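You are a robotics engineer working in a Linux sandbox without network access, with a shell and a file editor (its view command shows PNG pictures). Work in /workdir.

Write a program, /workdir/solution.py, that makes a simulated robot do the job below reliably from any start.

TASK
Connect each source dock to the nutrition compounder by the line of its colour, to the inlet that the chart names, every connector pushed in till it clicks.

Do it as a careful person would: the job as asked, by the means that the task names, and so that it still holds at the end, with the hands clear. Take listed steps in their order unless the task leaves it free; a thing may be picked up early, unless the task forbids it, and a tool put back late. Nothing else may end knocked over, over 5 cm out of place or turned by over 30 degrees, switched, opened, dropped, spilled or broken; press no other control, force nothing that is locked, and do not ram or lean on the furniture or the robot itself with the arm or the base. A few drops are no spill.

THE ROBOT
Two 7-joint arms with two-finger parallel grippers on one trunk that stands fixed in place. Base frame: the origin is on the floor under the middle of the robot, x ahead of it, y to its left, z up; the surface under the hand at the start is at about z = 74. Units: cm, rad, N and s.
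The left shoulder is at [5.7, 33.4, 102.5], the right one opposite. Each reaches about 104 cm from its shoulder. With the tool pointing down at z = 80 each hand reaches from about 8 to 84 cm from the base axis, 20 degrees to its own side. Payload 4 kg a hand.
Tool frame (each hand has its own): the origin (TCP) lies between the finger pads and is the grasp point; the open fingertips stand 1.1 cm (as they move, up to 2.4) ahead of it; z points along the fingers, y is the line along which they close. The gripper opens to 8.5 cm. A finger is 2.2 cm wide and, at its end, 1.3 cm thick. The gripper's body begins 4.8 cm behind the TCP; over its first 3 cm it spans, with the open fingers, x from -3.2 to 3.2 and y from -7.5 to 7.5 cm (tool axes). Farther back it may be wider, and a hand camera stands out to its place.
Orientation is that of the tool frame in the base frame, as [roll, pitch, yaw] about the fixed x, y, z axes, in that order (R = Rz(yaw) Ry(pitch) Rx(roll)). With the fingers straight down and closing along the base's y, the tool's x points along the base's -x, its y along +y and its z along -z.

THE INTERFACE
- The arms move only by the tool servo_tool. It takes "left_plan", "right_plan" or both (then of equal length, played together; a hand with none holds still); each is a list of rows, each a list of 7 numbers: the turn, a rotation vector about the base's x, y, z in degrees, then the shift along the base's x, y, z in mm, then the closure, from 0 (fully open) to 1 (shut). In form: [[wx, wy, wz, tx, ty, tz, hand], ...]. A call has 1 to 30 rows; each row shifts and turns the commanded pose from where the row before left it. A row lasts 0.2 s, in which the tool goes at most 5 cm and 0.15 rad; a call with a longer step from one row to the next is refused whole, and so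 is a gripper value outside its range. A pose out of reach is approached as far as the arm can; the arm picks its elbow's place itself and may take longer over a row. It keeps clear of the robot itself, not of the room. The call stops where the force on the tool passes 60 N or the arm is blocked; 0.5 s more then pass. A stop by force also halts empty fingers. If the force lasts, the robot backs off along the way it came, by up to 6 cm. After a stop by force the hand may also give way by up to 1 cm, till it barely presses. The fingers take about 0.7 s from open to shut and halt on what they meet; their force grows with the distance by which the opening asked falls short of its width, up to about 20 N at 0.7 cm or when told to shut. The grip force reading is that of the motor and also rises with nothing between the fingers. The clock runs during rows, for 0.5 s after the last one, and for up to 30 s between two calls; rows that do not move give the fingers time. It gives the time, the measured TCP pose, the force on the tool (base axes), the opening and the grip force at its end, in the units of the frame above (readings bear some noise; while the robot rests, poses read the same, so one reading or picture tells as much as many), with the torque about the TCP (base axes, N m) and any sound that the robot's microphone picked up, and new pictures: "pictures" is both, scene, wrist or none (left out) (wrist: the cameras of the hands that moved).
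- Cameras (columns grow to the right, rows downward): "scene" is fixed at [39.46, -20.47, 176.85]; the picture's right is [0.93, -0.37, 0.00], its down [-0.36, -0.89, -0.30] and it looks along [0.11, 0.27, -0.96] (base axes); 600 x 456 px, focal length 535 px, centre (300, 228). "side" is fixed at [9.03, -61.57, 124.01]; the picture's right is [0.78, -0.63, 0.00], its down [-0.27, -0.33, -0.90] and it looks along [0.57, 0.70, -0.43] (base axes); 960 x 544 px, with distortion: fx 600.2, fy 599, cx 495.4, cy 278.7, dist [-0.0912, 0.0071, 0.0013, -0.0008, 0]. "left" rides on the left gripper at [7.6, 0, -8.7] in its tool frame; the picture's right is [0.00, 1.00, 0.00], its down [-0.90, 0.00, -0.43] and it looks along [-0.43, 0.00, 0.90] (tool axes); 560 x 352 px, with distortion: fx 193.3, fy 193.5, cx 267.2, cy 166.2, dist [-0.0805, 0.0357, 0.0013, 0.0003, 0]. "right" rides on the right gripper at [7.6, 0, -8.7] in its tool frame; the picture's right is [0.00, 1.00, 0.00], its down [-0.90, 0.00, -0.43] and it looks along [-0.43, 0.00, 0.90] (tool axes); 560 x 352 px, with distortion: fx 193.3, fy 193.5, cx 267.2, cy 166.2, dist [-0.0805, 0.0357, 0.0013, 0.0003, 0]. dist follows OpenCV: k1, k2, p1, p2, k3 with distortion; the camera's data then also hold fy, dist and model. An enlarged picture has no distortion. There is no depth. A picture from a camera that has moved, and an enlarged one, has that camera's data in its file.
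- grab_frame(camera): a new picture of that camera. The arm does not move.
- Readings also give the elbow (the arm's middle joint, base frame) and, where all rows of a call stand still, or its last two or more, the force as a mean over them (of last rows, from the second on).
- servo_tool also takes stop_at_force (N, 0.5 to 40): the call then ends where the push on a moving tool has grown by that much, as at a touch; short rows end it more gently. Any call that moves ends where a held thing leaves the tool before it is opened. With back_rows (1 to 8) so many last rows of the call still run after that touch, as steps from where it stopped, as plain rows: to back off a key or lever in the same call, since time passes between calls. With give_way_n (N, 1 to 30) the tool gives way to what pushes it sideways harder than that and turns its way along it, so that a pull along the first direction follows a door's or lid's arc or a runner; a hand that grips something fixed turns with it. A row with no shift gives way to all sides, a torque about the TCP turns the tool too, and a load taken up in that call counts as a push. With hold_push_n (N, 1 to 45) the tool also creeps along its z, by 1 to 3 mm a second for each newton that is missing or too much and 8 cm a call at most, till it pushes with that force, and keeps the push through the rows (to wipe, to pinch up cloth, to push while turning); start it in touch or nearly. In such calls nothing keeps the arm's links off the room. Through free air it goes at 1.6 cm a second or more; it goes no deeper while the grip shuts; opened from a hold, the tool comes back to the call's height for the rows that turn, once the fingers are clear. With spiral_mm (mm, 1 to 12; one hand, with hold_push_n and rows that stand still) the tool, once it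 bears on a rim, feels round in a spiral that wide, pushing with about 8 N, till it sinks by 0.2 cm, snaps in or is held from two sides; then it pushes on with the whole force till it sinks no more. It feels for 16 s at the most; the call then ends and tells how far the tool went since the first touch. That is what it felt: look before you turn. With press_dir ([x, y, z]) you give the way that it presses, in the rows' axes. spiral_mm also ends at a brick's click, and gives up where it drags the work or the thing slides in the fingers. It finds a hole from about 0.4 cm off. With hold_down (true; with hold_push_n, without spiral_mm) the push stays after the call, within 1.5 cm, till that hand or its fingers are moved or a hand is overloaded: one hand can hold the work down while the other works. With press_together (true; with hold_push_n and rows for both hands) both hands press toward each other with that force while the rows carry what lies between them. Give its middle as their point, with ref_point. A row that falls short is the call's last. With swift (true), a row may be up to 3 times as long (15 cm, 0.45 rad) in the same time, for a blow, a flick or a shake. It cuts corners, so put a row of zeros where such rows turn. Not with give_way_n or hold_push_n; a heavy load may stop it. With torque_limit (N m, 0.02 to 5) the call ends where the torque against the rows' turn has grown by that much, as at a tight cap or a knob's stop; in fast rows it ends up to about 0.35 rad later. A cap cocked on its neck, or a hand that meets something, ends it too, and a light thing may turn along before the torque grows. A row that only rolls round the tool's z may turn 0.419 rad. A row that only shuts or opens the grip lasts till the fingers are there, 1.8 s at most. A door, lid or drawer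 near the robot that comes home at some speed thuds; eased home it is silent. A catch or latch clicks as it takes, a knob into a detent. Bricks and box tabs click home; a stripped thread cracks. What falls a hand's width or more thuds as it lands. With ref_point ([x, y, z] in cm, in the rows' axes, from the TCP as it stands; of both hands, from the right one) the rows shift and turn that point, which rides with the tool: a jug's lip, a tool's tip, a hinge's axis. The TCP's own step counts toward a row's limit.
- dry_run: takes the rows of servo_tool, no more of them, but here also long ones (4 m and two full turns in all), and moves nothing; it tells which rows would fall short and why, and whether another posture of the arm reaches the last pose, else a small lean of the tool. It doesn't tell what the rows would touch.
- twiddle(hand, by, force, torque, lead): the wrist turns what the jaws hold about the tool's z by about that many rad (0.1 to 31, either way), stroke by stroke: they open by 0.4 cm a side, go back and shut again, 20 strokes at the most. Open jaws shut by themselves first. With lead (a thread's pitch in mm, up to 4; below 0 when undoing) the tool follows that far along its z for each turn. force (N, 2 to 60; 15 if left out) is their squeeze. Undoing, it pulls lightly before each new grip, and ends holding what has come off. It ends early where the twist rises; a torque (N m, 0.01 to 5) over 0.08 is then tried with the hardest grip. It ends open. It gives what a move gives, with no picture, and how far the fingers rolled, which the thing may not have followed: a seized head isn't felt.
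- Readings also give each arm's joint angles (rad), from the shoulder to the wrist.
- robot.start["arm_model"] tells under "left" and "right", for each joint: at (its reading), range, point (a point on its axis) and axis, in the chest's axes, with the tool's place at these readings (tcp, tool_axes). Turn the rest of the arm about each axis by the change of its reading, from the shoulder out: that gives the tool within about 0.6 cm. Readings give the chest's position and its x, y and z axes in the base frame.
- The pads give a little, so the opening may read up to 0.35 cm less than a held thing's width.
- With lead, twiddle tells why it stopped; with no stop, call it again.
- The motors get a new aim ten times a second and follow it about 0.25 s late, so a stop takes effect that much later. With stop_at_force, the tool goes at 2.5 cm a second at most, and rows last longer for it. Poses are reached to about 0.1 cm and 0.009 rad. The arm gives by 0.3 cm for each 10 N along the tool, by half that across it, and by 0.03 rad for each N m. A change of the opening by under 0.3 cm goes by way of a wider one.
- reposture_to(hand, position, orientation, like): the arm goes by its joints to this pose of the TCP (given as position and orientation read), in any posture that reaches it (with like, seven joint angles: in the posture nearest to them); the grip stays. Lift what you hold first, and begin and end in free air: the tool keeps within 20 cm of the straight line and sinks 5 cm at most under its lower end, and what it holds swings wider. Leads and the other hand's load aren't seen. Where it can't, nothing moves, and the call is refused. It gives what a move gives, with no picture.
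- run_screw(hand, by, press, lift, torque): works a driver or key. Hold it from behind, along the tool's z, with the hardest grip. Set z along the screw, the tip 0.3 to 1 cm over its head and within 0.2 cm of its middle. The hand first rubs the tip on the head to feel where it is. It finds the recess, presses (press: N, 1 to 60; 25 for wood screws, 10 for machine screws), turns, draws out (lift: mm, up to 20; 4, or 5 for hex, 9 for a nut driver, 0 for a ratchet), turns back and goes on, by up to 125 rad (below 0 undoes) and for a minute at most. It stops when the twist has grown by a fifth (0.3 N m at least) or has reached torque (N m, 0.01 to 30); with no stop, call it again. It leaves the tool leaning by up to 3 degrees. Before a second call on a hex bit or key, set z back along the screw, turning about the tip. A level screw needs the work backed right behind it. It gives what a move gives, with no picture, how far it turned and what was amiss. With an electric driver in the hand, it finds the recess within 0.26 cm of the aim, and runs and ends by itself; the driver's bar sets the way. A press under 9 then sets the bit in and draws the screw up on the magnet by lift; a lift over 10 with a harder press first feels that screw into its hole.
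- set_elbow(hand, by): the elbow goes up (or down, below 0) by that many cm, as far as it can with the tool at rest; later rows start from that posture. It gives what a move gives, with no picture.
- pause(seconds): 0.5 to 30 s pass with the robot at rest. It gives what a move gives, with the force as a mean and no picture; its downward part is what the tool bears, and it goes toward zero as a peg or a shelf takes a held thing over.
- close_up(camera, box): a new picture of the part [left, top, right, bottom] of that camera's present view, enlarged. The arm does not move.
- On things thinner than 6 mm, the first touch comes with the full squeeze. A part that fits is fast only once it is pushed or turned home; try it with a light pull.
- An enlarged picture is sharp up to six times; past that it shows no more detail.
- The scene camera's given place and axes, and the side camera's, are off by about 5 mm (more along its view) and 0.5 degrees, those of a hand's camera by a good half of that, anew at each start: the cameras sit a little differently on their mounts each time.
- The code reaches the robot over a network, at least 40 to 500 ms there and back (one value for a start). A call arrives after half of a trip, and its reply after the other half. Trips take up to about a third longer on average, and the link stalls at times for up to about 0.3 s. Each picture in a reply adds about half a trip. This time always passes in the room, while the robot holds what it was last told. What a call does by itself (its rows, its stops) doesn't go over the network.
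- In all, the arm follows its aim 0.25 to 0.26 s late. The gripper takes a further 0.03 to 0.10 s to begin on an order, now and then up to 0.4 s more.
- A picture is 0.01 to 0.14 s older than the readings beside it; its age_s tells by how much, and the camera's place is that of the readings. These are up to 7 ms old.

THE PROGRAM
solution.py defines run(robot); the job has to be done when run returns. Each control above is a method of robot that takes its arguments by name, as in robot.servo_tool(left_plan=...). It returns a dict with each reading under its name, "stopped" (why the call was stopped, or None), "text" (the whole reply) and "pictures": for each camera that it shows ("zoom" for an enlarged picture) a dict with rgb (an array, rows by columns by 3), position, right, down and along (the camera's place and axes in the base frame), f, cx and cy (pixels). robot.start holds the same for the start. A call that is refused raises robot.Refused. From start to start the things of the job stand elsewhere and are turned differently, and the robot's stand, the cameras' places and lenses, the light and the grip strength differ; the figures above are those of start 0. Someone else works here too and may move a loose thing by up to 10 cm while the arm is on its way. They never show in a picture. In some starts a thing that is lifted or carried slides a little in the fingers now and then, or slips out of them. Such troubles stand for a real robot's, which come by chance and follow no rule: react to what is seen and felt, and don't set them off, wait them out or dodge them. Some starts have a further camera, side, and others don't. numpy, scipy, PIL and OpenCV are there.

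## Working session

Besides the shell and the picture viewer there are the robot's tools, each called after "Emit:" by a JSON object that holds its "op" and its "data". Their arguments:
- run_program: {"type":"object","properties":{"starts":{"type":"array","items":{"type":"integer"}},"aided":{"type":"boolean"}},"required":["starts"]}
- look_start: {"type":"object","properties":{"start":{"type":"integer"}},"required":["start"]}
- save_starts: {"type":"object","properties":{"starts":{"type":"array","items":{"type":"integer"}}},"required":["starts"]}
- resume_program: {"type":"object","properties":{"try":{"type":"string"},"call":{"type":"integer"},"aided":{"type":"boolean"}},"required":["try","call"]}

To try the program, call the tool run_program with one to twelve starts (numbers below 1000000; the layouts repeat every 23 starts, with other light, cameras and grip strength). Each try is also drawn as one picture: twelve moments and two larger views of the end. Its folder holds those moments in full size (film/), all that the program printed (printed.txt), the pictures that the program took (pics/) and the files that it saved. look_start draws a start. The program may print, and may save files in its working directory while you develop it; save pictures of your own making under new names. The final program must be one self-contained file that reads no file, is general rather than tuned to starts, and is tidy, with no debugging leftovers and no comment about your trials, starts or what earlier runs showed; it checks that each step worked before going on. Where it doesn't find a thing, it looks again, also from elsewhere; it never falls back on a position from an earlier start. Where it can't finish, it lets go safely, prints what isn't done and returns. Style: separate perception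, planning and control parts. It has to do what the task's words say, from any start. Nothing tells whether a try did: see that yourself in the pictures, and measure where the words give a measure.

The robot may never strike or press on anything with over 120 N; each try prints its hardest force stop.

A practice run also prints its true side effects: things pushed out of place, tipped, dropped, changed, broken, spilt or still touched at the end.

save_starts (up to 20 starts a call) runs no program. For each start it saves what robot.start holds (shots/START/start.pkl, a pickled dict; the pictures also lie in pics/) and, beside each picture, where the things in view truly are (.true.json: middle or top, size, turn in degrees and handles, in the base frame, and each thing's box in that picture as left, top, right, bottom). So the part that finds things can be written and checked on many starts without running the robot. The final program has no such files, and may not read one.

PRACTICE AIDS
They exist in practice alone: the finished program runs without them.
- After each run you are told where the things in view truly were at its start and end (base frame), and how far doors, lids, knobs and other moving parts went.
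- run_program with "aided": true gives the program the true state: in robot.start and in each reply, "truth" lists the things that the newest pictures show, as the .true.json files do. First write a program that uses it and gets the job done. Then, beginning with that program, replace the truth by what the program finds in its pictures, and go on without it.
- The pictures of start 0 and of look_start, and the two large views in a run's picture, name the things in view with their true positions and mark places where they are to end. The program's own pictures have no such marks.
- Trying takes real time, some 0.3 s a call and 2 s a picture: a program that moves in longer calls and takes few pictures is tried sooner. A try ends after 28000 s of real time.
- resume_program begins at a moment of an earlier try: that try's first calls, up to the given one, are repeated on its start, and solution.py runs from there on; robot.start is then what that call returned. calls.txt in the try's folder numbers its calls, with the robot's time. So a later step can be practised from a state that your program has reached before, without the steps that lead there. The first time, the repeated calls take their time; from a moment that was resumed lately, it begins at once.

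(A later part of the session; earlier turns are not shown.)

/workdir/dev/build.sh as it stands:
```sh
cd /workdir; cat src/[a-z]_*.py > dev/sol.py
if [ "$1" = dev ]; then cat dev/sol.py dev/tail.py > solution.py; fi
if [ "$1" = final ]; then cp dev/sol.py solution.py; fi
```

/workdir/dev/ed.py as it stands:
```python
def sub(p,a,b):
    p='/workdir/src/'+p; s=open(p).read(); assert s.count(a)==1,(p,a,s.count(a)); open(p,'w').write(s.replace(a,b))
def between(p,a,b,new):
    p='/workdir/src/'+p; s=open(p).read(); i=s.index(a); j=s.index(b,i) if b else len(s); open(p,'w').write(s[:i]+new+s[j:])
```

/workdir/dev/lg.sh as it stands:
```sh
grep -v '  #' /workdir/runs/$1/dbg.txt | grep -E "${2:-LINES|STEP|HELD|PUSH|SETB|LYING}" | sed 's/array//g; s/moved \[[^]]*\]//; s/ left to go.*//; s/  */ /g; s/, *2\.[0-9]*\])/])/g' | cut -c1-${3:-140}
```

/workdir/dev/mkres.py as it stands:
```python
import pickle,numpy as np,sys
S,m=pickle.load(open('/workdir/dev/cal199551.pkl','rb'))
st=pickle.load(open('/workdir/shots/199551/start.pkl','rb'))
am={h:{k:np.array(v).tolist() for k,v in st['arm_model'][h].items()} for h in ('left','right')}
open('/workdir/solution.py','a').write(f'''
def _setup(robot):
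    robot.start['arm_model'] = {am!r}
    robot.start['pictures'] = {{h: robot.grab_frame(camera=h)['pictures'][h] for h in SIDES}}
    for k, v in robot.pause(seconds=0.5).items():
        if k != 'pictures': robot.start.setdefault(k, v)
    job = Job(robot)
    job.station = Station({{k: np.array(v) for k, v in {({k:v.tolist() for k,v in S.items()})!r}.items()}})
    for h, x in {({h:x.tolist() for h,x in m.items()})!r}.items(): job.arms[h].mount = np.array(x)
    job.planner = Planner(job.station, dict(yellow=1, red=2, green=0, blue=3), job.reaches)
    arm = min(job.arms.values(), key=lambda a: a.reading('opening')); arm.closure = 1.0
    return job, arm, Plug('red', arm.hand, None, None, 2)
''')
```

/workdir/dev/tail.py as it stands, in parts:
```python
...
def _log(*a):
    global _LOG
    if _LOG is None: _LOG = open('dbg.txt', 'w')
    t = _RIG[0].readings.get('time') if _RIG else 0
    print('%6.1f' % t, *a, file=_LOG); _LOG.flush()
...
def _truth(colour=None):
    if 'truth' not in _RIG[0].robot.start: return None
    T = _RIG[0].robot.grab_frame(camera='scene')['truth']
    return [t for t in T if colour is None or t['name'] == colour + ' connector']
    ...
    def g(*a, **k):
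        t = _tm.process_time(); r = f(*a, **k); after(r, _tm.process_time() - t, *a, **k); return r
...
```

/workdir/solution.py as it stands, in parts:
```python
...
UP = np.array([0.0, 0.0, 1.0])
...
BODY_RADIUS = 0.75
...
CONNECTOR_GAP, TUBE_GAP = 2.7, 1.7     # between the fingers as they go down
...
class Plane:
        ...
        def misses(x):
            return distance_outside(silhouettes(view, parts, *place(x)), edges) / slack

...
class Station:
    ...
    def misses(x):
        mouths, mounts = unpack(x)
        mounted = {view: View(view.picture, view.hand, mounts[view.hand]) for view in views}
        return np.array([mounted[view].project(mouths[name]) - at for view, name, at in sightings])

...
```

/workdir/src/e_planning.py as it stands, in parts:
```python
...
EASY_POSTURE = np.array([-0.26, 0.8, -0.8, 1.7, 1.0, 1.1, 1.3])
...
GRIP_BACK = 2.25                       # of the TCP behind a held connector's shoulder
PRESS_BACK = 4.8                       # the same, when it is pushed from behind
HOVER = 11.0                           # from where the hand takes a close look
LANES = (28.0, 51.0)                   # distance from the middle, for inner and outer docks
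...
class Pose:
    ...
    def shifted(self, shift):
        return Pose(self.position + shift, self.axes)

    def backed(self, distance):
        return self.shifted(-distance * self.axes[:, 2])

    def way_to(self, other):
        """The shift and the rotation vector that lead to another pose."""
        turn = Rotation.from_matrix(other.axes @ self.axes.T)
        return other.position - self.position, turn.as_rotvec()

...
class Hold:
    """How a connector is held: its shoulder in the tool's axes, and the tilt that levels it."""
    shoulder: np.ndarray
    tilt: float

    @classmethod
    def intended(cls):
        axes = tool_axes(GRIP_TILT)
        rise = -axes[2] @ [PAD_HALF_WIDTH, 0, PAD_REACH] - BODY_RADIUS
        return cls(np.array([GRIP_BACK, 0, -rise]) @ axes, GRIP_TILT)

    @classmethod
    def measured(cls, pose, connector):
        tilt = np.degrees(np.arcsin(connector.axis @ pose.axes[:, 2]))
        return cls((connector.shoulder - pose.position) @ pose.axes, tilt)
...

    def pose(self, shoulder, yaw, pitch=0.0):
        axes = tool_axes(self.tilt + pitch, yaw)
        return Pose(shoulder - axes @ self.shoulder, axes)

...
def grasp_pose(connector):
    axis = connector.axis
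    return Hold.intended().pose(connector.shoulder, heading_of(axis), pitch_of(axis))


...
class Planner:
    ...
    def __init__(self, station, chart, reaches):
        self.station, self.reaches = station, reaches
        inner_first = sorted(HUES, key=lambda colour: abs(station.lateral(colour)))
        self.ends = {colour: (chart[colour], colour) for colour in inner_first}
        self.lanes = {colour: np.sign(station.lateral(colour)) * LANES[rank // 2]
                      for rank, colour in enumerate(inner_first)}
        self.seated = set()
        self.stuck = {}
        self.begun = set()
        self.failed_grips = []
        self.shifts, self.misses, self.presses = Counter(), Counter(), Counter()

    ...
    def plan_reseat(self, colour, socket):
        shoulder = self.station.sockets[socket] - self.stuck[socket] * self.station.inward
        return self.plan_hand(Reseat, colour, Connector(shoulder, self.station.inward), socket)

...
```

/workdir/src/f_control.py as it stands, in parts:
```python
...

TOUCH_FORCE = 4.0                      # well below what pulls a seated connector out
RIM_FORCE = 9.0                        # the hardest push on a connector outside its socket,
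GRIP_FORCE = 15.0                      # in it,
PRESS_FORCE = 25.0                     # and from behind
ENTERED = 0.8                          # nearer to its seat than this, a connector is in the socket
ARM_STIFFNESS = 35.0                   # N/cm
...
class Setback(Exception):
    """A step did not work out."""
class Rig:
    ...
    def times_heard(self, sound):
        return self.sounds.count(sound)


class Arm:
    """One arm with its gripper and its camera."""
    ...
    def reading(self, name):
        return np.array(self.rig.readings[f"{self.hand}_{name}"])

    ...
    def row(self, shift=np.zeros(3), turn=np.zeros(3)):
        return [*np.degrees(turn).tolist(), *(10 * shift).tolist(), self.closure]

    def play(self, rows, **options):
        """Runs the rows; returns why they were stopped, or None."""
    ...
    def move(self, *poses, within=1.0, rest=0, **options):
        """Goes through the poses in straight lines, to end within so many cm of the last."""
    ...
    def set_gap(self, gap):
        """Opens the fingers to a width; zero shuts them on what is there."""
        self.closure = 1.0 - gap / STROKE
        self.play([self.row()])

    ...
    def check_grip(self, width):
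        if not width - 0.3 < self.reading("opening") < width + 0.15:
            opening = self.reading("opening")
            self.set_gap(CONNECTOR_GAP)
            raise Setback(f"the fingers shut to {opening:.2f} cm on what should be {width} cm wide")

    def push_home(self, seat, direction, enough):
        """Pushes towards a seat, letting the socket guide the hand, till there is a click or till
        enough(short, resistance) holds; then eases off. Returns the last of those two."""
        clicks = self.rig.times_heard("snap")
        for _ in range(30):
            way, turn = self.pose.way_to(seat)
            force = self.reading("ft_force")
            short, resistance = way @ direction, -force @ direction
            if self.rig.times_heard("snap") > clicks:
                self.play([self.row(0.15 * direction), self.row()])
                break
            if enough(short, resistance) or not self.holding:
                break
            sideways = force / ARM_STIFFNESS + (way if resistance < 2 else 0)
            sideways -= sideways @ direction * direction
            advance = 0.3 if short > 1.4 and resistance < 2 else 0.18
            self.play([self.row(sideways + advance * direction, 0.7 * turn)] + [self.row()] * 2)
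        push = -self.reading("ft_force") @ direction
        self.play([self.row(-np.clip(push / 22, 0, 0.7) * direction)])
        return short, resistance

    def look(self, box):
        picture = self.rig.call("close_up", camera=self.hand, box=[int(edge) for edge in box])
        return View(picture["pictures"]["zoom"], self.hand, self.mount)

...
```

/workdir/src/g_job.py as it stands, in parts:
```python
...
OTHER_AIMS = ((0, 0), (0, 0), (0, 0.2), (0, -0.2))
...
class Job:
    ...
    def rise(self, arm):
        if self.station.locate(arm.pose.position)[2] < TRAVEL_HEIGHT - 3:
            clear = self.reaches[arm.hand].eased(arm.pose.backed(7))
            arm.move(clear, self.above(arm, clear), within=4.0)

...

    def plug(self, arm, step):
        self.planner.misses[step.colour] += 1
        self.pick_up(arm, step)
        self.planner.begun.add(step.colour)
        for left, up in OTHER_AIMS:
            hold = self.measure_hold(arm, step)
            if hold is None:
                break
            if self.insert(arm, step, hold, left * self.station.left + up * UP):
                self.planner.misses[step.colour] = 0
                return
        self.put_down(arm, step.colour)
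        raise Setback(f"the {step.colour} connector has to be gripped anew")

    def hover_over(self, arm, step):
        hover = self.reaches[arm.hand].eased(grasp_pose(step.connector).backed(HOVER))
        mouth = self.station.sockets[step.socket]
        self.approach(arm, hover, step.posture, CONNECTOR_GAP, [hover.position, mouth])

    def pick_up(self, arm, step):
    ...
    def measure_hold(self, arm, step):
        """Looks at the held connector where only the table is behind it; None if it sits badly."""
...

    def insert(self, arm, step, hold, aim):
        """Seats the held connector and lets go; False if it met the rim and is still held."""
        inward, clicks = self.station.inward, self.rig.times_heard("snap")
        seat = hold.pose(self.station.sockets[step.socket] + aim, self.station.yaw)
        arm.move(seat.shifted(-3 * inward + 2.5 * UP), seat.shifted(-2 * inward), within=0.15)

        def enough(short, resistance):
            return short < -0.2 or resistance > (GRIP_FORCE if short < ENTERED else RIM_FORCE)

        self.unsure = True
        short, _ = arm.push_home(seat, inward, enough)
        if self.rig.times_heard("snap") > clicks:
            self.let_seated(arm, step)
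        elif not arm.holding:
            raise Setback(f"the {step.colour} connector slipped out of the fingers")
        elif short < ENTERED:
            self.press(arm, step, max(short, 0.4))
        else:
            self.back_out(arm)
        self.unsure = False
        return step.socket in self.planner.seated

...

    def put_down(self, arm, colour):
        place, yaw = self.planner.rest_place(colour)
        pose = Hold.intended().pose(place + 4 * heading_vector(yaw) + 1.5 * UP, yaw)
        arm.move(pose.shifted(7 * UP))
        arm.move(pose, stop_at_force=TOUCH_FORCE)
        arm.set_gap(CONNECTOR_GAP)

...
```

```bash
cd /workdir; cat > dev/t40.py <<'E'
import re,glob,sys,numpy as np
for f in sorted(sum([glob.glob(f'/workdir/runs/{p}*/dbg.txt') for p in sys.argv[1:]],[])):
    F=[];out=[];g=''
    for l in open(f):
        if 'HELD' in l: F=[]
        m=re.search(r'servo . 3 .* F \[([^]]*)\]',l)
        if m: F.append([float(x) for x in m.group(1).split(',')]+['snap' in l])
        if 'PUSH' in l and F:
            A=np.array(F); pre=A[A[:,3]==0]; g=re.search(r'grip (\S+)',l).group(1)
            out.append('%4.1f%s'%(-pre[:,0].min(),' ' if A[:,3].any() else '!')); F=[]
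    print(f.split('/')[3].ljust(16),g[:2],' '.join(out[:12]))
E
python3 dev/t40.py 018 022 025; for d in runs/026_*; do echo -n "$(basename $d | cut -c10-): "; awk '{ if ($4=="servo_tool") n++; else { if (n>16) printf "%d ", n; n=0 } } END {print ""}' $d/calls.txt; done
```

```text
018_start1       38 11.1   9.6  10.4  10.5  12.3  11.2  11.4  10.0 
018_start17      20 10.8  10.3  12.3  11.5  11.2  10.9  11.5   9.2 
018_start19      33  9.2  10.8  11.6  10.4  10.6  10.7   9.5  11.6 
018_start21      36 11.5   9.3  11.5  11.3   9.8  12.5  11.3   9.2 
018_start22      26 10.7  11.5  11.6   8.6  12.7  12.4  10.9  10.9 
018_start39      40 11.4  10.1  11.2  11.0  11.0  11.5  11.5  11.2 
022_start100     21 11.7  10.1  11.5  15.0  11.0   9.0  11.3  10.7 
022_start101     31 10.5  12.2  10.8  10.5  11.4  11.7  10.9  10.9 
022_start102     43 11.0  12.0   9.6   9.4  11.9  11.3  10.7  10.9 
022_start103     24  9.0  10.9  12.5  11.8  11.0  12.9  10.3  12.5 
022_start104     42 11.0  11.9  13.1  11.5  10.1  11.9  10.8  10.4 
022_start105     42 11.2  11.0  10.8  10.4  11.4  10.0  11.6  11.4 
025_start19      34 11.9  11.3  11.1  11.9  11.9  10.3  12.3  11.4 
025_start3       43 11.6  11.0  12.1  11.2   8.9  12.0  12.1  11.3 
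025_start47      29  9.3  11.7   9.7   9.9  11.0   9.5  10.2  11.0 
108672: 18 17 19 17 18 17 17 18 
191205: 20 20 17 17 18 18 17 
199551: 39 18 17 17 19 20 17 20 
209410: 17 17 17 17 17 17 17 17 
240796: 18 18 19 17 18 17 18 
274687: 18 18 19 17 17 17 18 17 
2920: 17 18 17 17 17 17 
587249: 19 19 18 18 18 19 18 
670738: 17 17 17 17 18 17 18 
8239: 18 19 17 
930929: 19 17 19 19 18 18 18 
931648: 17 18 18 17 18 18 17 17 
```

```bash
cd /workdir; sed 's/ q \[[^]]*\]//' runs/029_start199551/dbg.txt | sed -n '3,22p' | cut -c1-110
```

```text
 272.8 HELD red met 0.70 moved [0.05 0.   0.01] pitch 0.1 ERR [-0.13  0.03  0.11] yaw 0.1 pitch 0.1 true 1
 275.5   #3 servo r 6 [66.73, -12.26, 80.79] F [0.3, 0.7, 0.9] o 1.47  
 276.3   #4 servo r 1 [66.59, -12.27, 80.87] F [0.2, -0.2, -1.2] o 1.47  
 277.4   #5 servo r 3 [66.76, -12.15, 80.78] F [0.0, 0.0, -1.0] o 1.47  
 278.6   #6 servo r 3 [67.18, -12.22, 80.86] F [-0.6, 0.2, -0.4] o 1.47  
 279.7   #7 servo r 3 [67.45, -12.19, 80.87] F [-0.1, -3.8, 1.0] o 1.47  
 280.9   #8 servo r 3 [67.55, -12.22, 80.9] F [-2.2, -3.1, 0.4] o 1.47  
 282.0   #9 servo r 3 [67.6, -12.25, 80.91] F [-3.3, -2.1, 0.5] o 1.47  
 283.2   #10 servo r 3 [67.81, -12.23, 80.88] F [-2.7, -1.9, -0.8] o 1.47  
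 284.3   #11 servo r 3 [67.92, -12.24, 80.86] F [-4.2, -1.1, 1.5] o 1.47  
 285.5   #12 servo r 3 [67.96, -12.23, 80.88] F [-5.6, -2.0, 0.1] o 1.47  
 286.7   #13 servo r 3 [68.05, -12.21, 80.83] F [-8.6, -1.6, 1.0] o 1.47  
 287.8   #14 servo r 3 [68.13, -12.22, 80.8] F [-9.7, -1.5, 1.4] o 1.47  
 288.9   #15 servo r 3 [68.2, -12.23, 80.81] F [-11.1, -0.9, 0.0] o 1.47  
 290.1   #16 servo r 3 [68.35, -12.23, 80.8] F [-11.2, -0.6, 0.2] o 1.47  
 291.2   #17 servo r 3 [68.56, -12.23, 80.82] F [-11.6, -0.7, 2.1] o 1.47  snap
 292.2   #18 servo r 2 [68.56, -12.23, 80.82] F [-12.8, 0.4, 2.2] o 1.47  
 293.0   #19 servo r 1 [68.54, -12.24, 80.86] F [-2.5, 0.5, -1.2] o 1.47  
 293.0 RES (0, 0.12) new CLICK short 0.06 peak 11.6 side [3.8 2.1] tilt 18 [70.1, -12.2, 78.8] 95
 294.4   #20 servo r 4 [65.92, -12.51, 83.62] F [0.2, 0.1, -0.4] o 1.55  pop
```

```bash
cd /workdir; python3 dev/t40.py 012 013 014 015 016 017 | grep -E '!|1[4-9]\.|2[0-9]\.[0-9]' | cut -c1-120; echo; grep -h PUSH runs/01[2-8]_*/dbg.txt runs/022*/dbg.txt | sed 's/.*grip \([0-9.]*\).*/\1/' | sort -n | awk '{a[NR]=$1} END {print NR, a[1], a[10], a[int(NR/2)], a[NR]}'; echo; python3 dev/t40.py 021 023; awk '$1>=0' runs/022_start100/dbg.txt | grep -B16 "PUSH \[ 0.15 12.8" | sed 's/ q \[[^]]*\]//' | cut -c1-100 | tail -12
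```

```text
188 20.4 21.8 36.8 1005.0

021_start47      29 15.4! 11.1  11.6  11.5   9.9  12.6! 10.7  15.1! 11.5   3.0! 11.9   4.5!
021_start56      21  9.6! 10.6  13.7! 10.8  11.8! 10.3  15.5! 12.3  10.4   4.8! 10.8   4.4!
023_start30      31 11.9  27.9! 11.1  11.0  26.8! 11.2  12.1  10.6  10.5  11.9   9.5 
023_start47      30 11.0  26.5!  9.7  11.8  26.8! 26.5! 11.1  12.2  27.5! 12.0  11.3  10.9 
 429.3   #221 servo r 3 [67.58, -16.96, 80.7] F [-4.6, -0.2, -3.6] o 1.45  
 430.6   #222 servo r 3 [67.86, -17.0, 80.6] F [-3.5, -0.5, -5.6] o 1.45  
 431.9   #223 servo r 3 [67.86, -16.98, 80.6] F [-6.5, -1.0, -5.6] o 1.45  
 433.2   #224 servo r 3 [67.9, -16.98, 80.6] F [-8.6, -2.0, -6.3] o 1.45  
 434.4   #225 servo r 3 [67.98, -16.98, 80.56] F [-9.8, -2.2, -4.8] o 1.45  
 435.6   #226 servo r 3 [68.01, -16.99, 80.58] F [-10.6, -1.8, -5.2] o 1.45  
 436.9   #227 servo r 3 [68.07, -17.03, 80.58] F [-13.6, -1.7, -6.3] o 1.45  
 438.1   #228 servo r 3 [68.15, -17.0, 80.67] F [-15.0, -2.7, -5.6] o 1.45  
 439.4   #229 servo r 3 [68.49, -16.99, 80.73] F [-12.8, -1.3, -4.9] o 1.45  snap
 440.4   #230 servo r 2 [68.5, -16.98, 80.73] F [-15.2, -1.8, -4.9] o 1.45  
 441.2   #231 servo r 1 [68.47, -17.0, 80.86] F [-4.3, -1.4, -4.1] o 1.45  
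 441.2 PUSH [ 0.15 12.8 ] snaps 4 grip 22.0 left to go [ 0.17  0.05 -0.02]Traceback (most recent call last):
  File "/workdir/dev/t40.py", line 9, in <module>
    A=np.array(F); pre=A[A[:,3]==0]; g=re.search(r'grip (\S+)',l).group(1)
                                       ^^^^^^^^^^^^^^^^^^^^^^^^^^^^^^^^
AttributeError: 'NoneType' object has no attribute 'group'
```

```bash
cd /workdir; sed -i "s/g=re.search(r'grip (\\\\S+)',l).group(1)/g=(re.findall(r'grip (\\\\S+)',l) or ['??'])[0]/" dev/t40.py; python3 dev/t40.py 00 01 2>&1 | grep -E '!|1[3-9]\.|2[0-9]\.[0-9]' | cut -c1-120; python3 dev/t40.py 00 01 | wc -l;  sh dev/lg.sh 021_start47 'PUSH|FAULT|SETB' 80 | tail -22
```

```text
013_start0       ?? 23.5! 21.3! 10.3  11.5  10.3  10.7  10.6  12.3  10.2  10.5 
016_start12      40 13.0   9.9  10.3  12.1  12.8   9.4  11.5  11.3  12.1 
016_start16      39 11.9   5.5! 14.1  10.1  10.6  12.1  10.2  12.6  10.8 
016_start3       42  9.8   9.8  10.8  12.4   9.5  13.7  10.2  10.0 
019_start30      31  5.8! 12.2  12.1  10.4  11.9  12.3  12.0   9.7  10.0 
26
 356.7 FAULT 
 369.0 SETBACK the green connector is no longer where it was
 404.1 FAULT aim [0, 0.6, 0]
 428.5 PUSH [-0.11 9.98] snaps 3 grip 29.7
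 478.2 PUSH [0.24 8.9 ] snaps 4 grip 29.9
 515.5 FAULT aim [0, 0, -0.9]
 528.9 PUSH [ 1.15 12.6 ] snaps 4 grip 30.2
 553.0 PUSH [0.01 8.9 ] snaps 5 grip 29.8
 587.4 FAULT aim [0, 0, 1.3]
 611.3 PUSH [ 0.02 15.1 ] snaps 5 grip 29.4
 616.3 SETBACK the fingers shut to 0.00 cm on what should be 0.5 cm wide
 669.0 SETBACK the left hand was stopped: stopped in row 9 (left hand): the forc
 721.3 PUSH [0. 9.4] snaps 6 grip 29.6
 750.5 FAULT push ends at 0.75
 759.5 PUSH [0.69 3. ] snaps 6 grip 29.3
 775.4 PUSH [ 0.27 10.8 ] snaps 7 grip 29.4
 809.3 FAULT push ends at 0.75
 819.5 PUSH [0.74 4.5 ] snaps 7 grip 30.4
 823.6 FAULT push ends at 1.0
 830.2 PUSH [0.91 9.1 ] snaps 7 grip 29.9
 830.2 SETBACK the blue connector did not click
 904.6 PUSH [0.14 8.2 ] snaps 8 grip 29.2
```

```bash
cd /workdir/dev; python3 - <<'E'
from ed import *
between('g_job.py','    def plug(self, arm, step):','    def hover_over(','''    def plug(self, arm, step):
        self.planner.misses[step.colour] += 1
        self.pick_up(arm, step)
        self.planner.begun.add(step.colour)
        self.insert(arm, step)

''')
between('g_job.py','    def insert(self, arm, step, hold, aim):','    def put_down(','''    def insert(self, arm, step):
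        """Seats the held connector, measuring anew how it is held before each push."""
        station = self.station
        for left, up in OTHER_AIMS:
            hold = self.measure_hold(arm, step)
            if hold is None:
                break
            mouth = station.sockets[step.socket] + left * station.left + up * UP
            seat = hold.pose(mouth, station.yaw)
            before = seat.shifted(-2 * station.inward)
            arm.move(before.shifted(2.5 * UP - station.inward), before, within=0.15)
            if self.push_home(arm, step, seat):
                return
        self.put_down(arm, step.colour)
        raise Setback(f"the {step.colour} connector has to be gripped anew")

    def push_home(self, arm, step, seat):
        """Pushes the held connector in and lets go if it is fast; else backs out with it."""
        inward, clicks = self.station.inward, self.rig.times_heard("snap")
        self.unsure = True
        arm.push(seat, inward, lambda short: PUSH_FORCE if short < ENTERED else RIM_FORCE)
        clicked = self.rig.times_heard("snap") > clicks
        fast = clicked or self.resists_pull(arm, seat)
        if fast:
            self.planner.seated.add(step.socket)
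            self.planner.misses[step.colour] = 0
            arm.set_gap(CONNECTOR_GAP)
        elif arm.holding:
            out = seat.shifted(-3.5 * inward)
            arm.move(out, out.shifted(2.5 * UP))
        else:
            raise Setback(f"the {step.colour} connector slipped out of the fingers")
        self.unsure = fast and not clicked
        return fast

    def resists_pull(self, arm, seat):
        """Whether the held connector stays in under a light pull; it is then pushed back home."""
        inward = self.station.inward
        if not arm.push(seat.shifted(-ENTERED * inward), -inward, lambda _: PULL_FORCE):
            return False
        return arm.push(seat, inward, lambda _: RIM_FORCE)

    def reseat(self, arm, step):
        """Grips a connector that stands in its socket, where it may sag, and pushes it home."""
        gap = self.planner.stuck.pop(step.socket)
        pose = grasp_pose(step.connector).shifted(-min(gap, 0.6) * UP)
        self.unsure = True
        self.hover_over(arm, step)
        arm.move(pose.backed(4), within=0.15)
        arm.move(pose, stop_at_force=TOUCH_FORCE)
        arm.set_gap(0.0)
        arm.check_grip(2 * BODY_RADIUS)
        if not self.push_home(arm, step, arm.pose.shifted(gap * self.station.inward)):
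            self.insert(arm, step)

''')
between('f_control.py','    def push_home(','    def look(self','''    def push(self, goal, direction, most_force):
        """Pushes on to a little past a goal, letting the socket guide the hand, till there is a
        click or till the force passes most_force(way left); eases off. Tells if it was resisted."""
        clicks = self.rig.times_heard("snap")
        for _ in range(30):
            way, turn = self.pose.way_to(goal)
            force = self.reading("ft_force")
            short, resistance = way @ direction, -force @ direction
            resisted = resistance > most_force(short)
            if self.rig.times_heard("snap") > clicks:
                self.play([self.row(0.15 * direction), self.row()])
                resisted = True
            if resisted or short < -0.5 or not self.holding:
                break
            sideways = force / ARM_STIFFNESS + (way if resistance < 2 else 0)
            sideways -= sideways @ direction * direction
            advance = 0.3 if short > 1.4 and resistance < 2 else 0.18
            self.play([self.row(sideways + advance * direction, 0.7 * turn)] + [self.row()] * 2)
        strain = -self.reading("ft_force") @ direction
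        self.play([self.row(-np.clip(strain / 22, 0, 0.7) * direction)])
        return resisted

''')
between('f_control.py','TOUCH_FORCE = 4.0','ENTERED = 0.8','''TOUCH_FORCE = 4.0
PULL_FORCE = 6.0                       # what a seated connector surely withstands
RIM_FORCE = 9.0                        # the hardest push on a connector outside its socket,
PUSH_FORCE = 18.0                      # and in it
''')
sub('e_planning.py','''PRESS_BACK = 4.8                       # the same, when it is pushed from behind
''','')
between('e_planning.py','''    @classmethod
    def from_behind''','    def pose(self, shoulder','')
sub('e_planning.py','self.shifts, self.misses, self.presses = Counter(), Counter(), Counter()','self.shifts, self.misses = Counter(), Counter()')
E
grep -n "press\|back_out\|let_seated\|GRIP_FORCE" ../src/*.py; sed -i "s/^_wrap(Arm, 'push_home'.*/_wrap(Arm, 'push', lambda r, dt, arm, seat, d, e: _log('PUSH', 'in' if d[0] > 0 else 'out', r, 'snaps', arm.rig.times_heard('snap'), 'grip', arm.reading('grasp_force'), 'togo', seat.position - arm.pose.position))/" tail.py; grep -n "'push'" tail.py | cut -c1-80
cat > exp1.py <<'E'
def _run(robot):
    job, arm, step = _setup(robot); st = job.station; push = Arm.push
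    def tr(tag):
        t = max(_truth('red'), key=lambda t: t['centre'][2]); _log('RES', tag, t['centre'], t['tilt'], job.planner.seated, job.unsure)
    def limited(f):
        n = [0]
        def p(self, goal, d, most):
            n[0] += 1
            return push(self, goal, d, (lambda s: f(s, most)) if n[0] == 1 else most)
        Arm.push = p
    limited(lambda s, most: 7.5); job.insert(arm, step); tr('insert, first push weak'); job.rise(arm)
    for k in range(2):
        job.planner.seated.clear(); job.planner.stuck[2] = [0.0, 0.3][k]
        job.reseat(arm, job.planner.plan_reseat('red', 2) if k else replace(job.planner.plan_reseat('red', 2), hand=arm.hand)) if job.planner.plan_reseat('red', 2).hand == arm.hand else job.reseat(arm, replace(job.planner.plan_reseat('red', 2), hand=arm.hand, posture=EASY_POSTURE))
        tr('reseat of a latched one'); job.rise(arm)
E
cd ..; sh dev/build.sh dev; python3 dev/mkres.py; cat dev/exp1.py >> solution.py
```

```text
../src/a_head.py:7:from contextlib import suppress
../src/g_job.py:108:            with suppress(Setback):
../src/g_job.py:114:            with suppress(Setback):
../src/g_job.py:129:            with suppress(*FAILURES):
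61:_wrap(Arm, 'push', lambda r, dt, arm, seat, d, e: _log('PUSH', 'in' if d[0] >
```

Emit:
{"op": "resume_program", "data": {"try": "026_start199551", "call": 135, "aided": true}}

```text
start 199551: the program ran to its end; ended at 383 s after 97 calls; force stops 0; side effects: none; picture: runs/030_start199551/film.png
truly, at the start (base frame, cm): yellow line middle [56.3, -20.5, 74.3]; yellow connector middle [67.3, -14.5, 74.7], turned -97.0 degrees; yellow connector middle [67.9, -26.9, 74.7], turned -89.0 degrees; red line middle [53.3, 19.1, 74.3]; red connector middle [60.7, 30.1, 74.7], turned -65.0 degrees; red connector middle [66.5, 17.4, 74.7], turned -65.0 degrees; green line middle [55.1, -19.1, 74.5]; green connector middle [70.8, -22.2, 74.7], turned -122.0 degrees; green connector middle [50.6, -33.7, 74.7], turned -168.0 degrees; blue line middle [54.6, -1.6, 74.3]; blue connector middle [65.4, 6.1, 74.7], turned -87.0 degrees; blue connector middle [66.3, -7.9, 74.7], turned -87.0 degrees; amino acid bottle middle [76.3, 15.5, 87.9], turned -90.0 degrees; glucose bottle middle [76.3, 7.0, 87.9], turned -90.0 degrees; sterile water bottle middle [76.2, -35.5, 87.9], turned -90.0 degrees; saline bottle middle [76.2, -27.0, 87.9], turned -90.0 degrees
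truly, at the end (base frame, cm): yellow line middle [38.4, 43.6, 74.3]; yellow connector middle [48.8, 51.4, 74.8], turned -84.0 degrees; yellow connector middle [50.2, 40.0, 74.8], turned -74.0 degrees; red line middle [53.1, -6.3, 75.7]; red connector middle [48.1, 11.1, 74.8], turned -7.0 degrees; red connector middle [70.1, -12.2, 79.0], turned -90.0 degrees; green line middle [39.6, -39.9, 74.3]; green connector middle [49.5, -31.4, 74.8], turned -84.0 degrees; green connector middle [51.9, -45.3, 74.8], turned -82.0 degrees; blue line middle [35.9, -63.6, 74.3]; blue connector middle [48.2, -61.6, 74.8], turned -116.0 degrees; blue connector middle [45.1, -72.2, 74.8], turned -99.0 degrees; saline bottle middle [76.2, -27.0, 87.9], turned -90.0 degrees; glucose bottle middle [76.3, 7.0, 87.9], turned -90.0 degrees; sterile water bottle middle [76.2, -35.5, 87.9], turned -90.0 degrees; amino acid bottle middle [76.3, 15.5, 87.9], turned -90.0 degrees
```

```bash
cd /workdir; f=$(ls -d runs/0*_start199551 | tail -1)/dbg.txt; grep -E "RES|SETB|Error|PUSH|HELD" $f | cut -c1-130; grep -E "servo . 3 |PUSH" $f | sed 's/.*PUSH.*/|/; s/.* F \[\([^,]*\),.*\] o .*\]/\1/' | tr '\n' ' ' | sed 's/  */ /g'
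```

```text
 272.9 HELD red met 0.70 moved [0.05 0.   0.01] pitch 0.1 ERR [-0.13  0.03  0.11] yaw 0.1 pitch 0.1 true 1
 287.4 PUSH in True snaps 0 grip 29.8 togo [ 0.55  0.04 -0.01]
 293.9 PUSH out False snaps 0 grip 30.1 togo [ 0.71 -0.07  0.05]
 296.8 HELD red met 0.69 moved [-0.01 -0.   -0.03] pitch 1.1 ERR [-0.36  0.05  0.17] yaw 0.5 pitch 1.1 true 3
 316.3 PUSH in True snaps 1 grip 29.9 togo [ 0.26  0.04 -0.14]
 317.7 RES insert, first push weak [70.1, -12.2, 78.9] 94 {2} False
 336.8 PUSH in True snaps 1 grip 29.9 togo [-0.13  0.02 -0.05]
 342.1 PUSH out True snaps 1 grip 30.0 togo [-0.93  0.02 -0.09]
 347.5 PUSH in True snaps 1 grip 29.8 togo [-0.15  0.02 -0.07]
 348.4 RES reseat of a latched one [70.1, -12.2, 79.0] 90 {2} True
 368.2 PUSH in True snaps 1 grip 30.1 togo [0.28 0.   0.  ]
 374.3 PUSH out True snaps 1 grip 29.9 togo [-0.5  -0.04 -0.01]
 378.6 PUSH in True snaps 1 grip 29.8 togo [ 0.29 -0.01 -0.01]
 380.3 RES reseat of a latched one [70.1, -12.2, 79.0] 90 {2} True
0.5 0.0 0.2 0.3 -3.2 -4.3 -3.5 -4.2 -6.5 -9.0 | 2.7 4.3 2.9 0.4 -1.1 | 0.2 -0.2 0.6 -0.6 -3.0 -2.8 -3.3 -6.5 -8.7 -9.7 -11.0 -14.3 -12.9 -14.2 snap | -3.0 -7.4 -8.2 -9.7 -13.4 -13.5 -18.3 | -2.1 0.8 4.5 6.8 | 0.2 -4.2 -7.7 -11.3 | -4.6 -9.3 -11.0 -13.8 -16.2 -19.2 | -3.1 -0.2 2.3 7.5 | -4.6 -8.7 -10.8 | 
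```

```bash
cd /workdir && ls src dev | head -100 && wc -l src/*.py && cat dev/build.sh
```

```text
dev:
__pycache__
a.txt
b.txt
build.sh
cal0.pkl
cal10.pkl
cal13.pkl
cal14.pkl
cal15.pkl
cal16.pkl
cal18.pkl
cal199551.pkl
cal2.pkl
cal20.pkl
cal3.pkl
cal6.pkl
cal7.pkl
data.py
dd.py
e1.py
ed.py
exp1.py
faults.py
final_026.py
k2.py
kin.py
lg.sh
m.png
m2.png
mkres.py
mont.py
outline.py
scen1.py
scen2.py
sheet.py
sheet0.png
sheet1.png
sheet2.png
sheet3.png
sight.pkl
sight2.pkl
sol.py
sol_old.py
stop_at_plug.py
t1.py
t10.py
t11.py
t12.py
t13.py
t14.py
t15.py
t16.py
t17.py
t18.py
t19.py
t2.py
t20.py
t21.pkl
t21.py
t22.py
t23.py
t24.py
t25.py
t26.py
t27.py
t28.py
t29.py
t3.py
t30.py
t31.pkl
t31.py
t32.py
t33.py
t34.py
t35.py
t36.py
t37.py
t38.py
t39.py
t4.py
t40.py
t5.py
t6.py
t7.py
t8.py
t9.py
table.py
tail.py
tri.py
truths.py
xlib.py
xlib2.py
xlib3.py

src:
a_head.py
b_view.py
c_station.py
d_lines.py
   88 src/a_head.py
  174 src/b_view.py
  222 src/c_station.py
  196 src/d_lines.py
  414 src/e_planning.py
  163 src/f_control.py
  378 src/g_job.py
 1635 total
cd /workdir; cat src/[a-z]_*.py > dev/sol.py
if [ "$1" = dev ]; then cat dev/sol.py dev/tail.py > solution.py; fi
if [ "$1" = final ]; then cp dev/sol.py solution.py; fi
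```

```bash
cd /workdir && cat src/f_control.py
```

```text
# ---------------------------------------------------------------------------------------------
# Control
# ---------------------------------------------------------------------------------------------

TOUCH_FORCE = 4.0
PULL_FORCE = 6.0                       # what a seated connector surely withstands
RIM_FORCE = 9.0                        # the hardest push on a connector outside its socket,
PUSH_FORCE = 18.0                      # and in it
ENTERED = 0.8                          # nearer to its seat than this, a connector is in the socket
ARM_STIFFNESS = 35.0                   # N/cm
MAX_ROWS = 30


class Setback(Exception):
    """A step did not work out."""


class Rig:
    """The robot, its latest readings and the sounds that it has heard."""

    def __init__(self, robot):
        self.robot = robot
        self.readings = dict(robot.start)
        self.sounds = ""

    def call(self, control, **arguments):
        try:
            reply = getattr(self.robot, control)(**arguments)
        except self.robot.Refused as refusal:
            raise Setback(f"{control} was refused: {refusal}") from refusal
        self.readings.update(reply)
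        self.sounds += str(reply.get("heard") or "")
        return reply

    def times_heard(self, sound):
        return self.sounds.count(sound)


class Arm:
    """One arm with its gripper and its camera."""

    def __init__(self, rig, hand):
        self.rig, self.hand, self.side = rig, hand, SIDES[hand]
        self.closure = 0.0
        self.mount = np.zeros(6)
        self.first_picture, self.first_pose = rig.readings["pictures"][hand], self.pose

    def reading(self, name):
        return np.array(self.rig.readings[f"{self.hand}_{name}"])

    @property
    def pose(self):
        axes = Rotation.from_euler("xyz", self.reading("orientation")).as_matrix()
        return Pose(self.reading("position"), axes)

    @property
    def holding(self):
        return self.closure == 1.0 and self.reading("opening") > 0.2

    def row(self, shift=np.zeros(3), turn=np.zeros(3)):
        return [*np.degrees(turn).tolist(), *(10 * shift).tolist(), self.closure]

    def play(self, rows, **options):
        """Runs the rows; returns why they were stopped, or None."""
        for first in range(0, len(rows), MAX_ROWS):
            plan = {f"{self.hand}_plan": rows[first:first + MAX_ROWS]}
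            stopped = self.rig.call("servo_tool", **plan, **options)["stopped"]
            if stopped:
                return stopped
        return None

    def rows_through(self, poses):
        rows, stride = [], 2.5 if self.closure == 1.0 else 4.0
        for start, end in zip([self.pose, *poses], poses):
            shift, turn = start.way_to(end)
            count = int(max(np.linalg.norm(shift) / stride, np.linalg.norm(turn) / 0.12)) + 1
            rows += [self.row(shift / count, turn / count)] * count
        return rows

    def move(self, *poses, within=1.0, rest=0, **options):
        """Goes through the poses in straight lines, to end within so many cm of the last."""
        was_holding = self.holding
        for _ in range(4):
            stopped = self.play(self.rows_through(poses) + [self.row()] * rest, **options)
            if stopped or was_holding != self.holding:
                raise Setback(f"the {self.hand} hand was stopped: {stopped or 'it lost its hold'}")
            poses = poses[-1:]
            shift, turn = self.pose.way_to(poses[0])
            error = max(np.linalg.norm(shift), 10 * np.linalg.norm(turn))
            if error < within:
                return
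        if error > within + 0.3:
            raise Setback(f"the {self.hand} hand fell short by {error:.1f} cm")

    def travel(self, pose, posture=EASY_POSTURE):
        """Goes by the joints to a pose high over the table."""
        orientation = Rotation.from_matrix(pose.axes).as_euler("xyz")
        try:
            self.rig.call("reposture_to", hand=self.hand, position=pose.position.tolist(),
                          orientation=orientation.tolist(), like=posture.tolist())
        except Setback:
            self.move(pose, within=3.0)

    def set_gap(self, gap):
        """Opens the fingers to a width; zero shuts them on what is there."""
        self.closure = 1.0 - gap / STROKE
        self.play([self.row()])

    def take(self, pose, width, most_above):
        """Feels down to a pose on the table and shuts the fingers on a thing of this width."""
        self.move(pose.shifted(1.6 * UP), within=0.12)
        self.play(self.rows_through([pose.shifted(-0.4 * UP)]), stop_at_force=TOUCH_FORCE)
        if self.pose.position[2] > pose.position[2] + most_above:
            raise Setback("a finger came down on something")
        self.set_gap(0.0)
        self.check_grip(width)

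    def check_grip(self, width):
        if not width - 0.3 < self.reading("opening") < width + 0.15:
            opening = self.reading("opening")
            self.set_gap(CONNECTOR_GAP)
            raise Setback(f"the fingers shut to {opening:.2f} cm on what should be {width} cm wide")

    def push(self, goal, direction, most_force):
        """Pushes on to a little past a goal, letting the socket guide the hand, till there is a
        click or till the force passes most_force(way left); eases off. Tells if it was resisted."""
        clicks = self.rig.times_heard("snap")
        for _ in range(30):
            way, turn = self.pose.way_to(goal)
            force = self.reading("ft_force")
            short, resistance = way @ direction, -force @ direction
            resisted = resistance > most_force(short)
            if self.rig.times_heard("snap") > clicks:
                self.play([self.row(0.15 * direction), self.row()])
                resisted = True
            if resisted or short < -0.5 or not self.holding:
                break
            sideways = force / ARM_STIFFNESS + (way if resistance < 2 else 0)
            sideways -= sideways @ direction * direction
            advance = 0.3 if short > 1.4 and resistance < 2 else 0.18
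            self.play([self.row(sideways + advance * direction, 0.7 * turn)] + [self.row()] * 2)
        strain = -self.reading("ft_force") @ direction
        self.play([self.row(-np.clip(strain / 22, 0, 0.7) * direction)])
        return resisted

    def look(self, box):
        picture = self.rig.call("close_up", camera=self.hand, box=[int(edge) for edge in box])
        return View(picture["pictures"]["zoom"], self.hand, self.mount)

    def look_at(self, point, magnification):
        in_tool = (point - self.pose.position) @ self.pose.axes
        pixel = View(self.first_picture, self.hand).project(self.first_pose.point(in_tool))
        size = np.array(self.first_picture["rgb"].shape[1::-1])
        half = size / magnification / 2
        pixel = np.clip(pixel, half, size - half)
        return self.look([*pixel - half, *pixel + half])

    def look_around(self):
        """Two overlapping pictures of all that the gripper does not hide."""
        size = np.tile(self.first_picture["rgb"].shape[1::-1], 2)
        return [self.look(size * box) for box in ((0, 0, 0.64, 0.64), (0.36, 0, 1, 0.64))]
```

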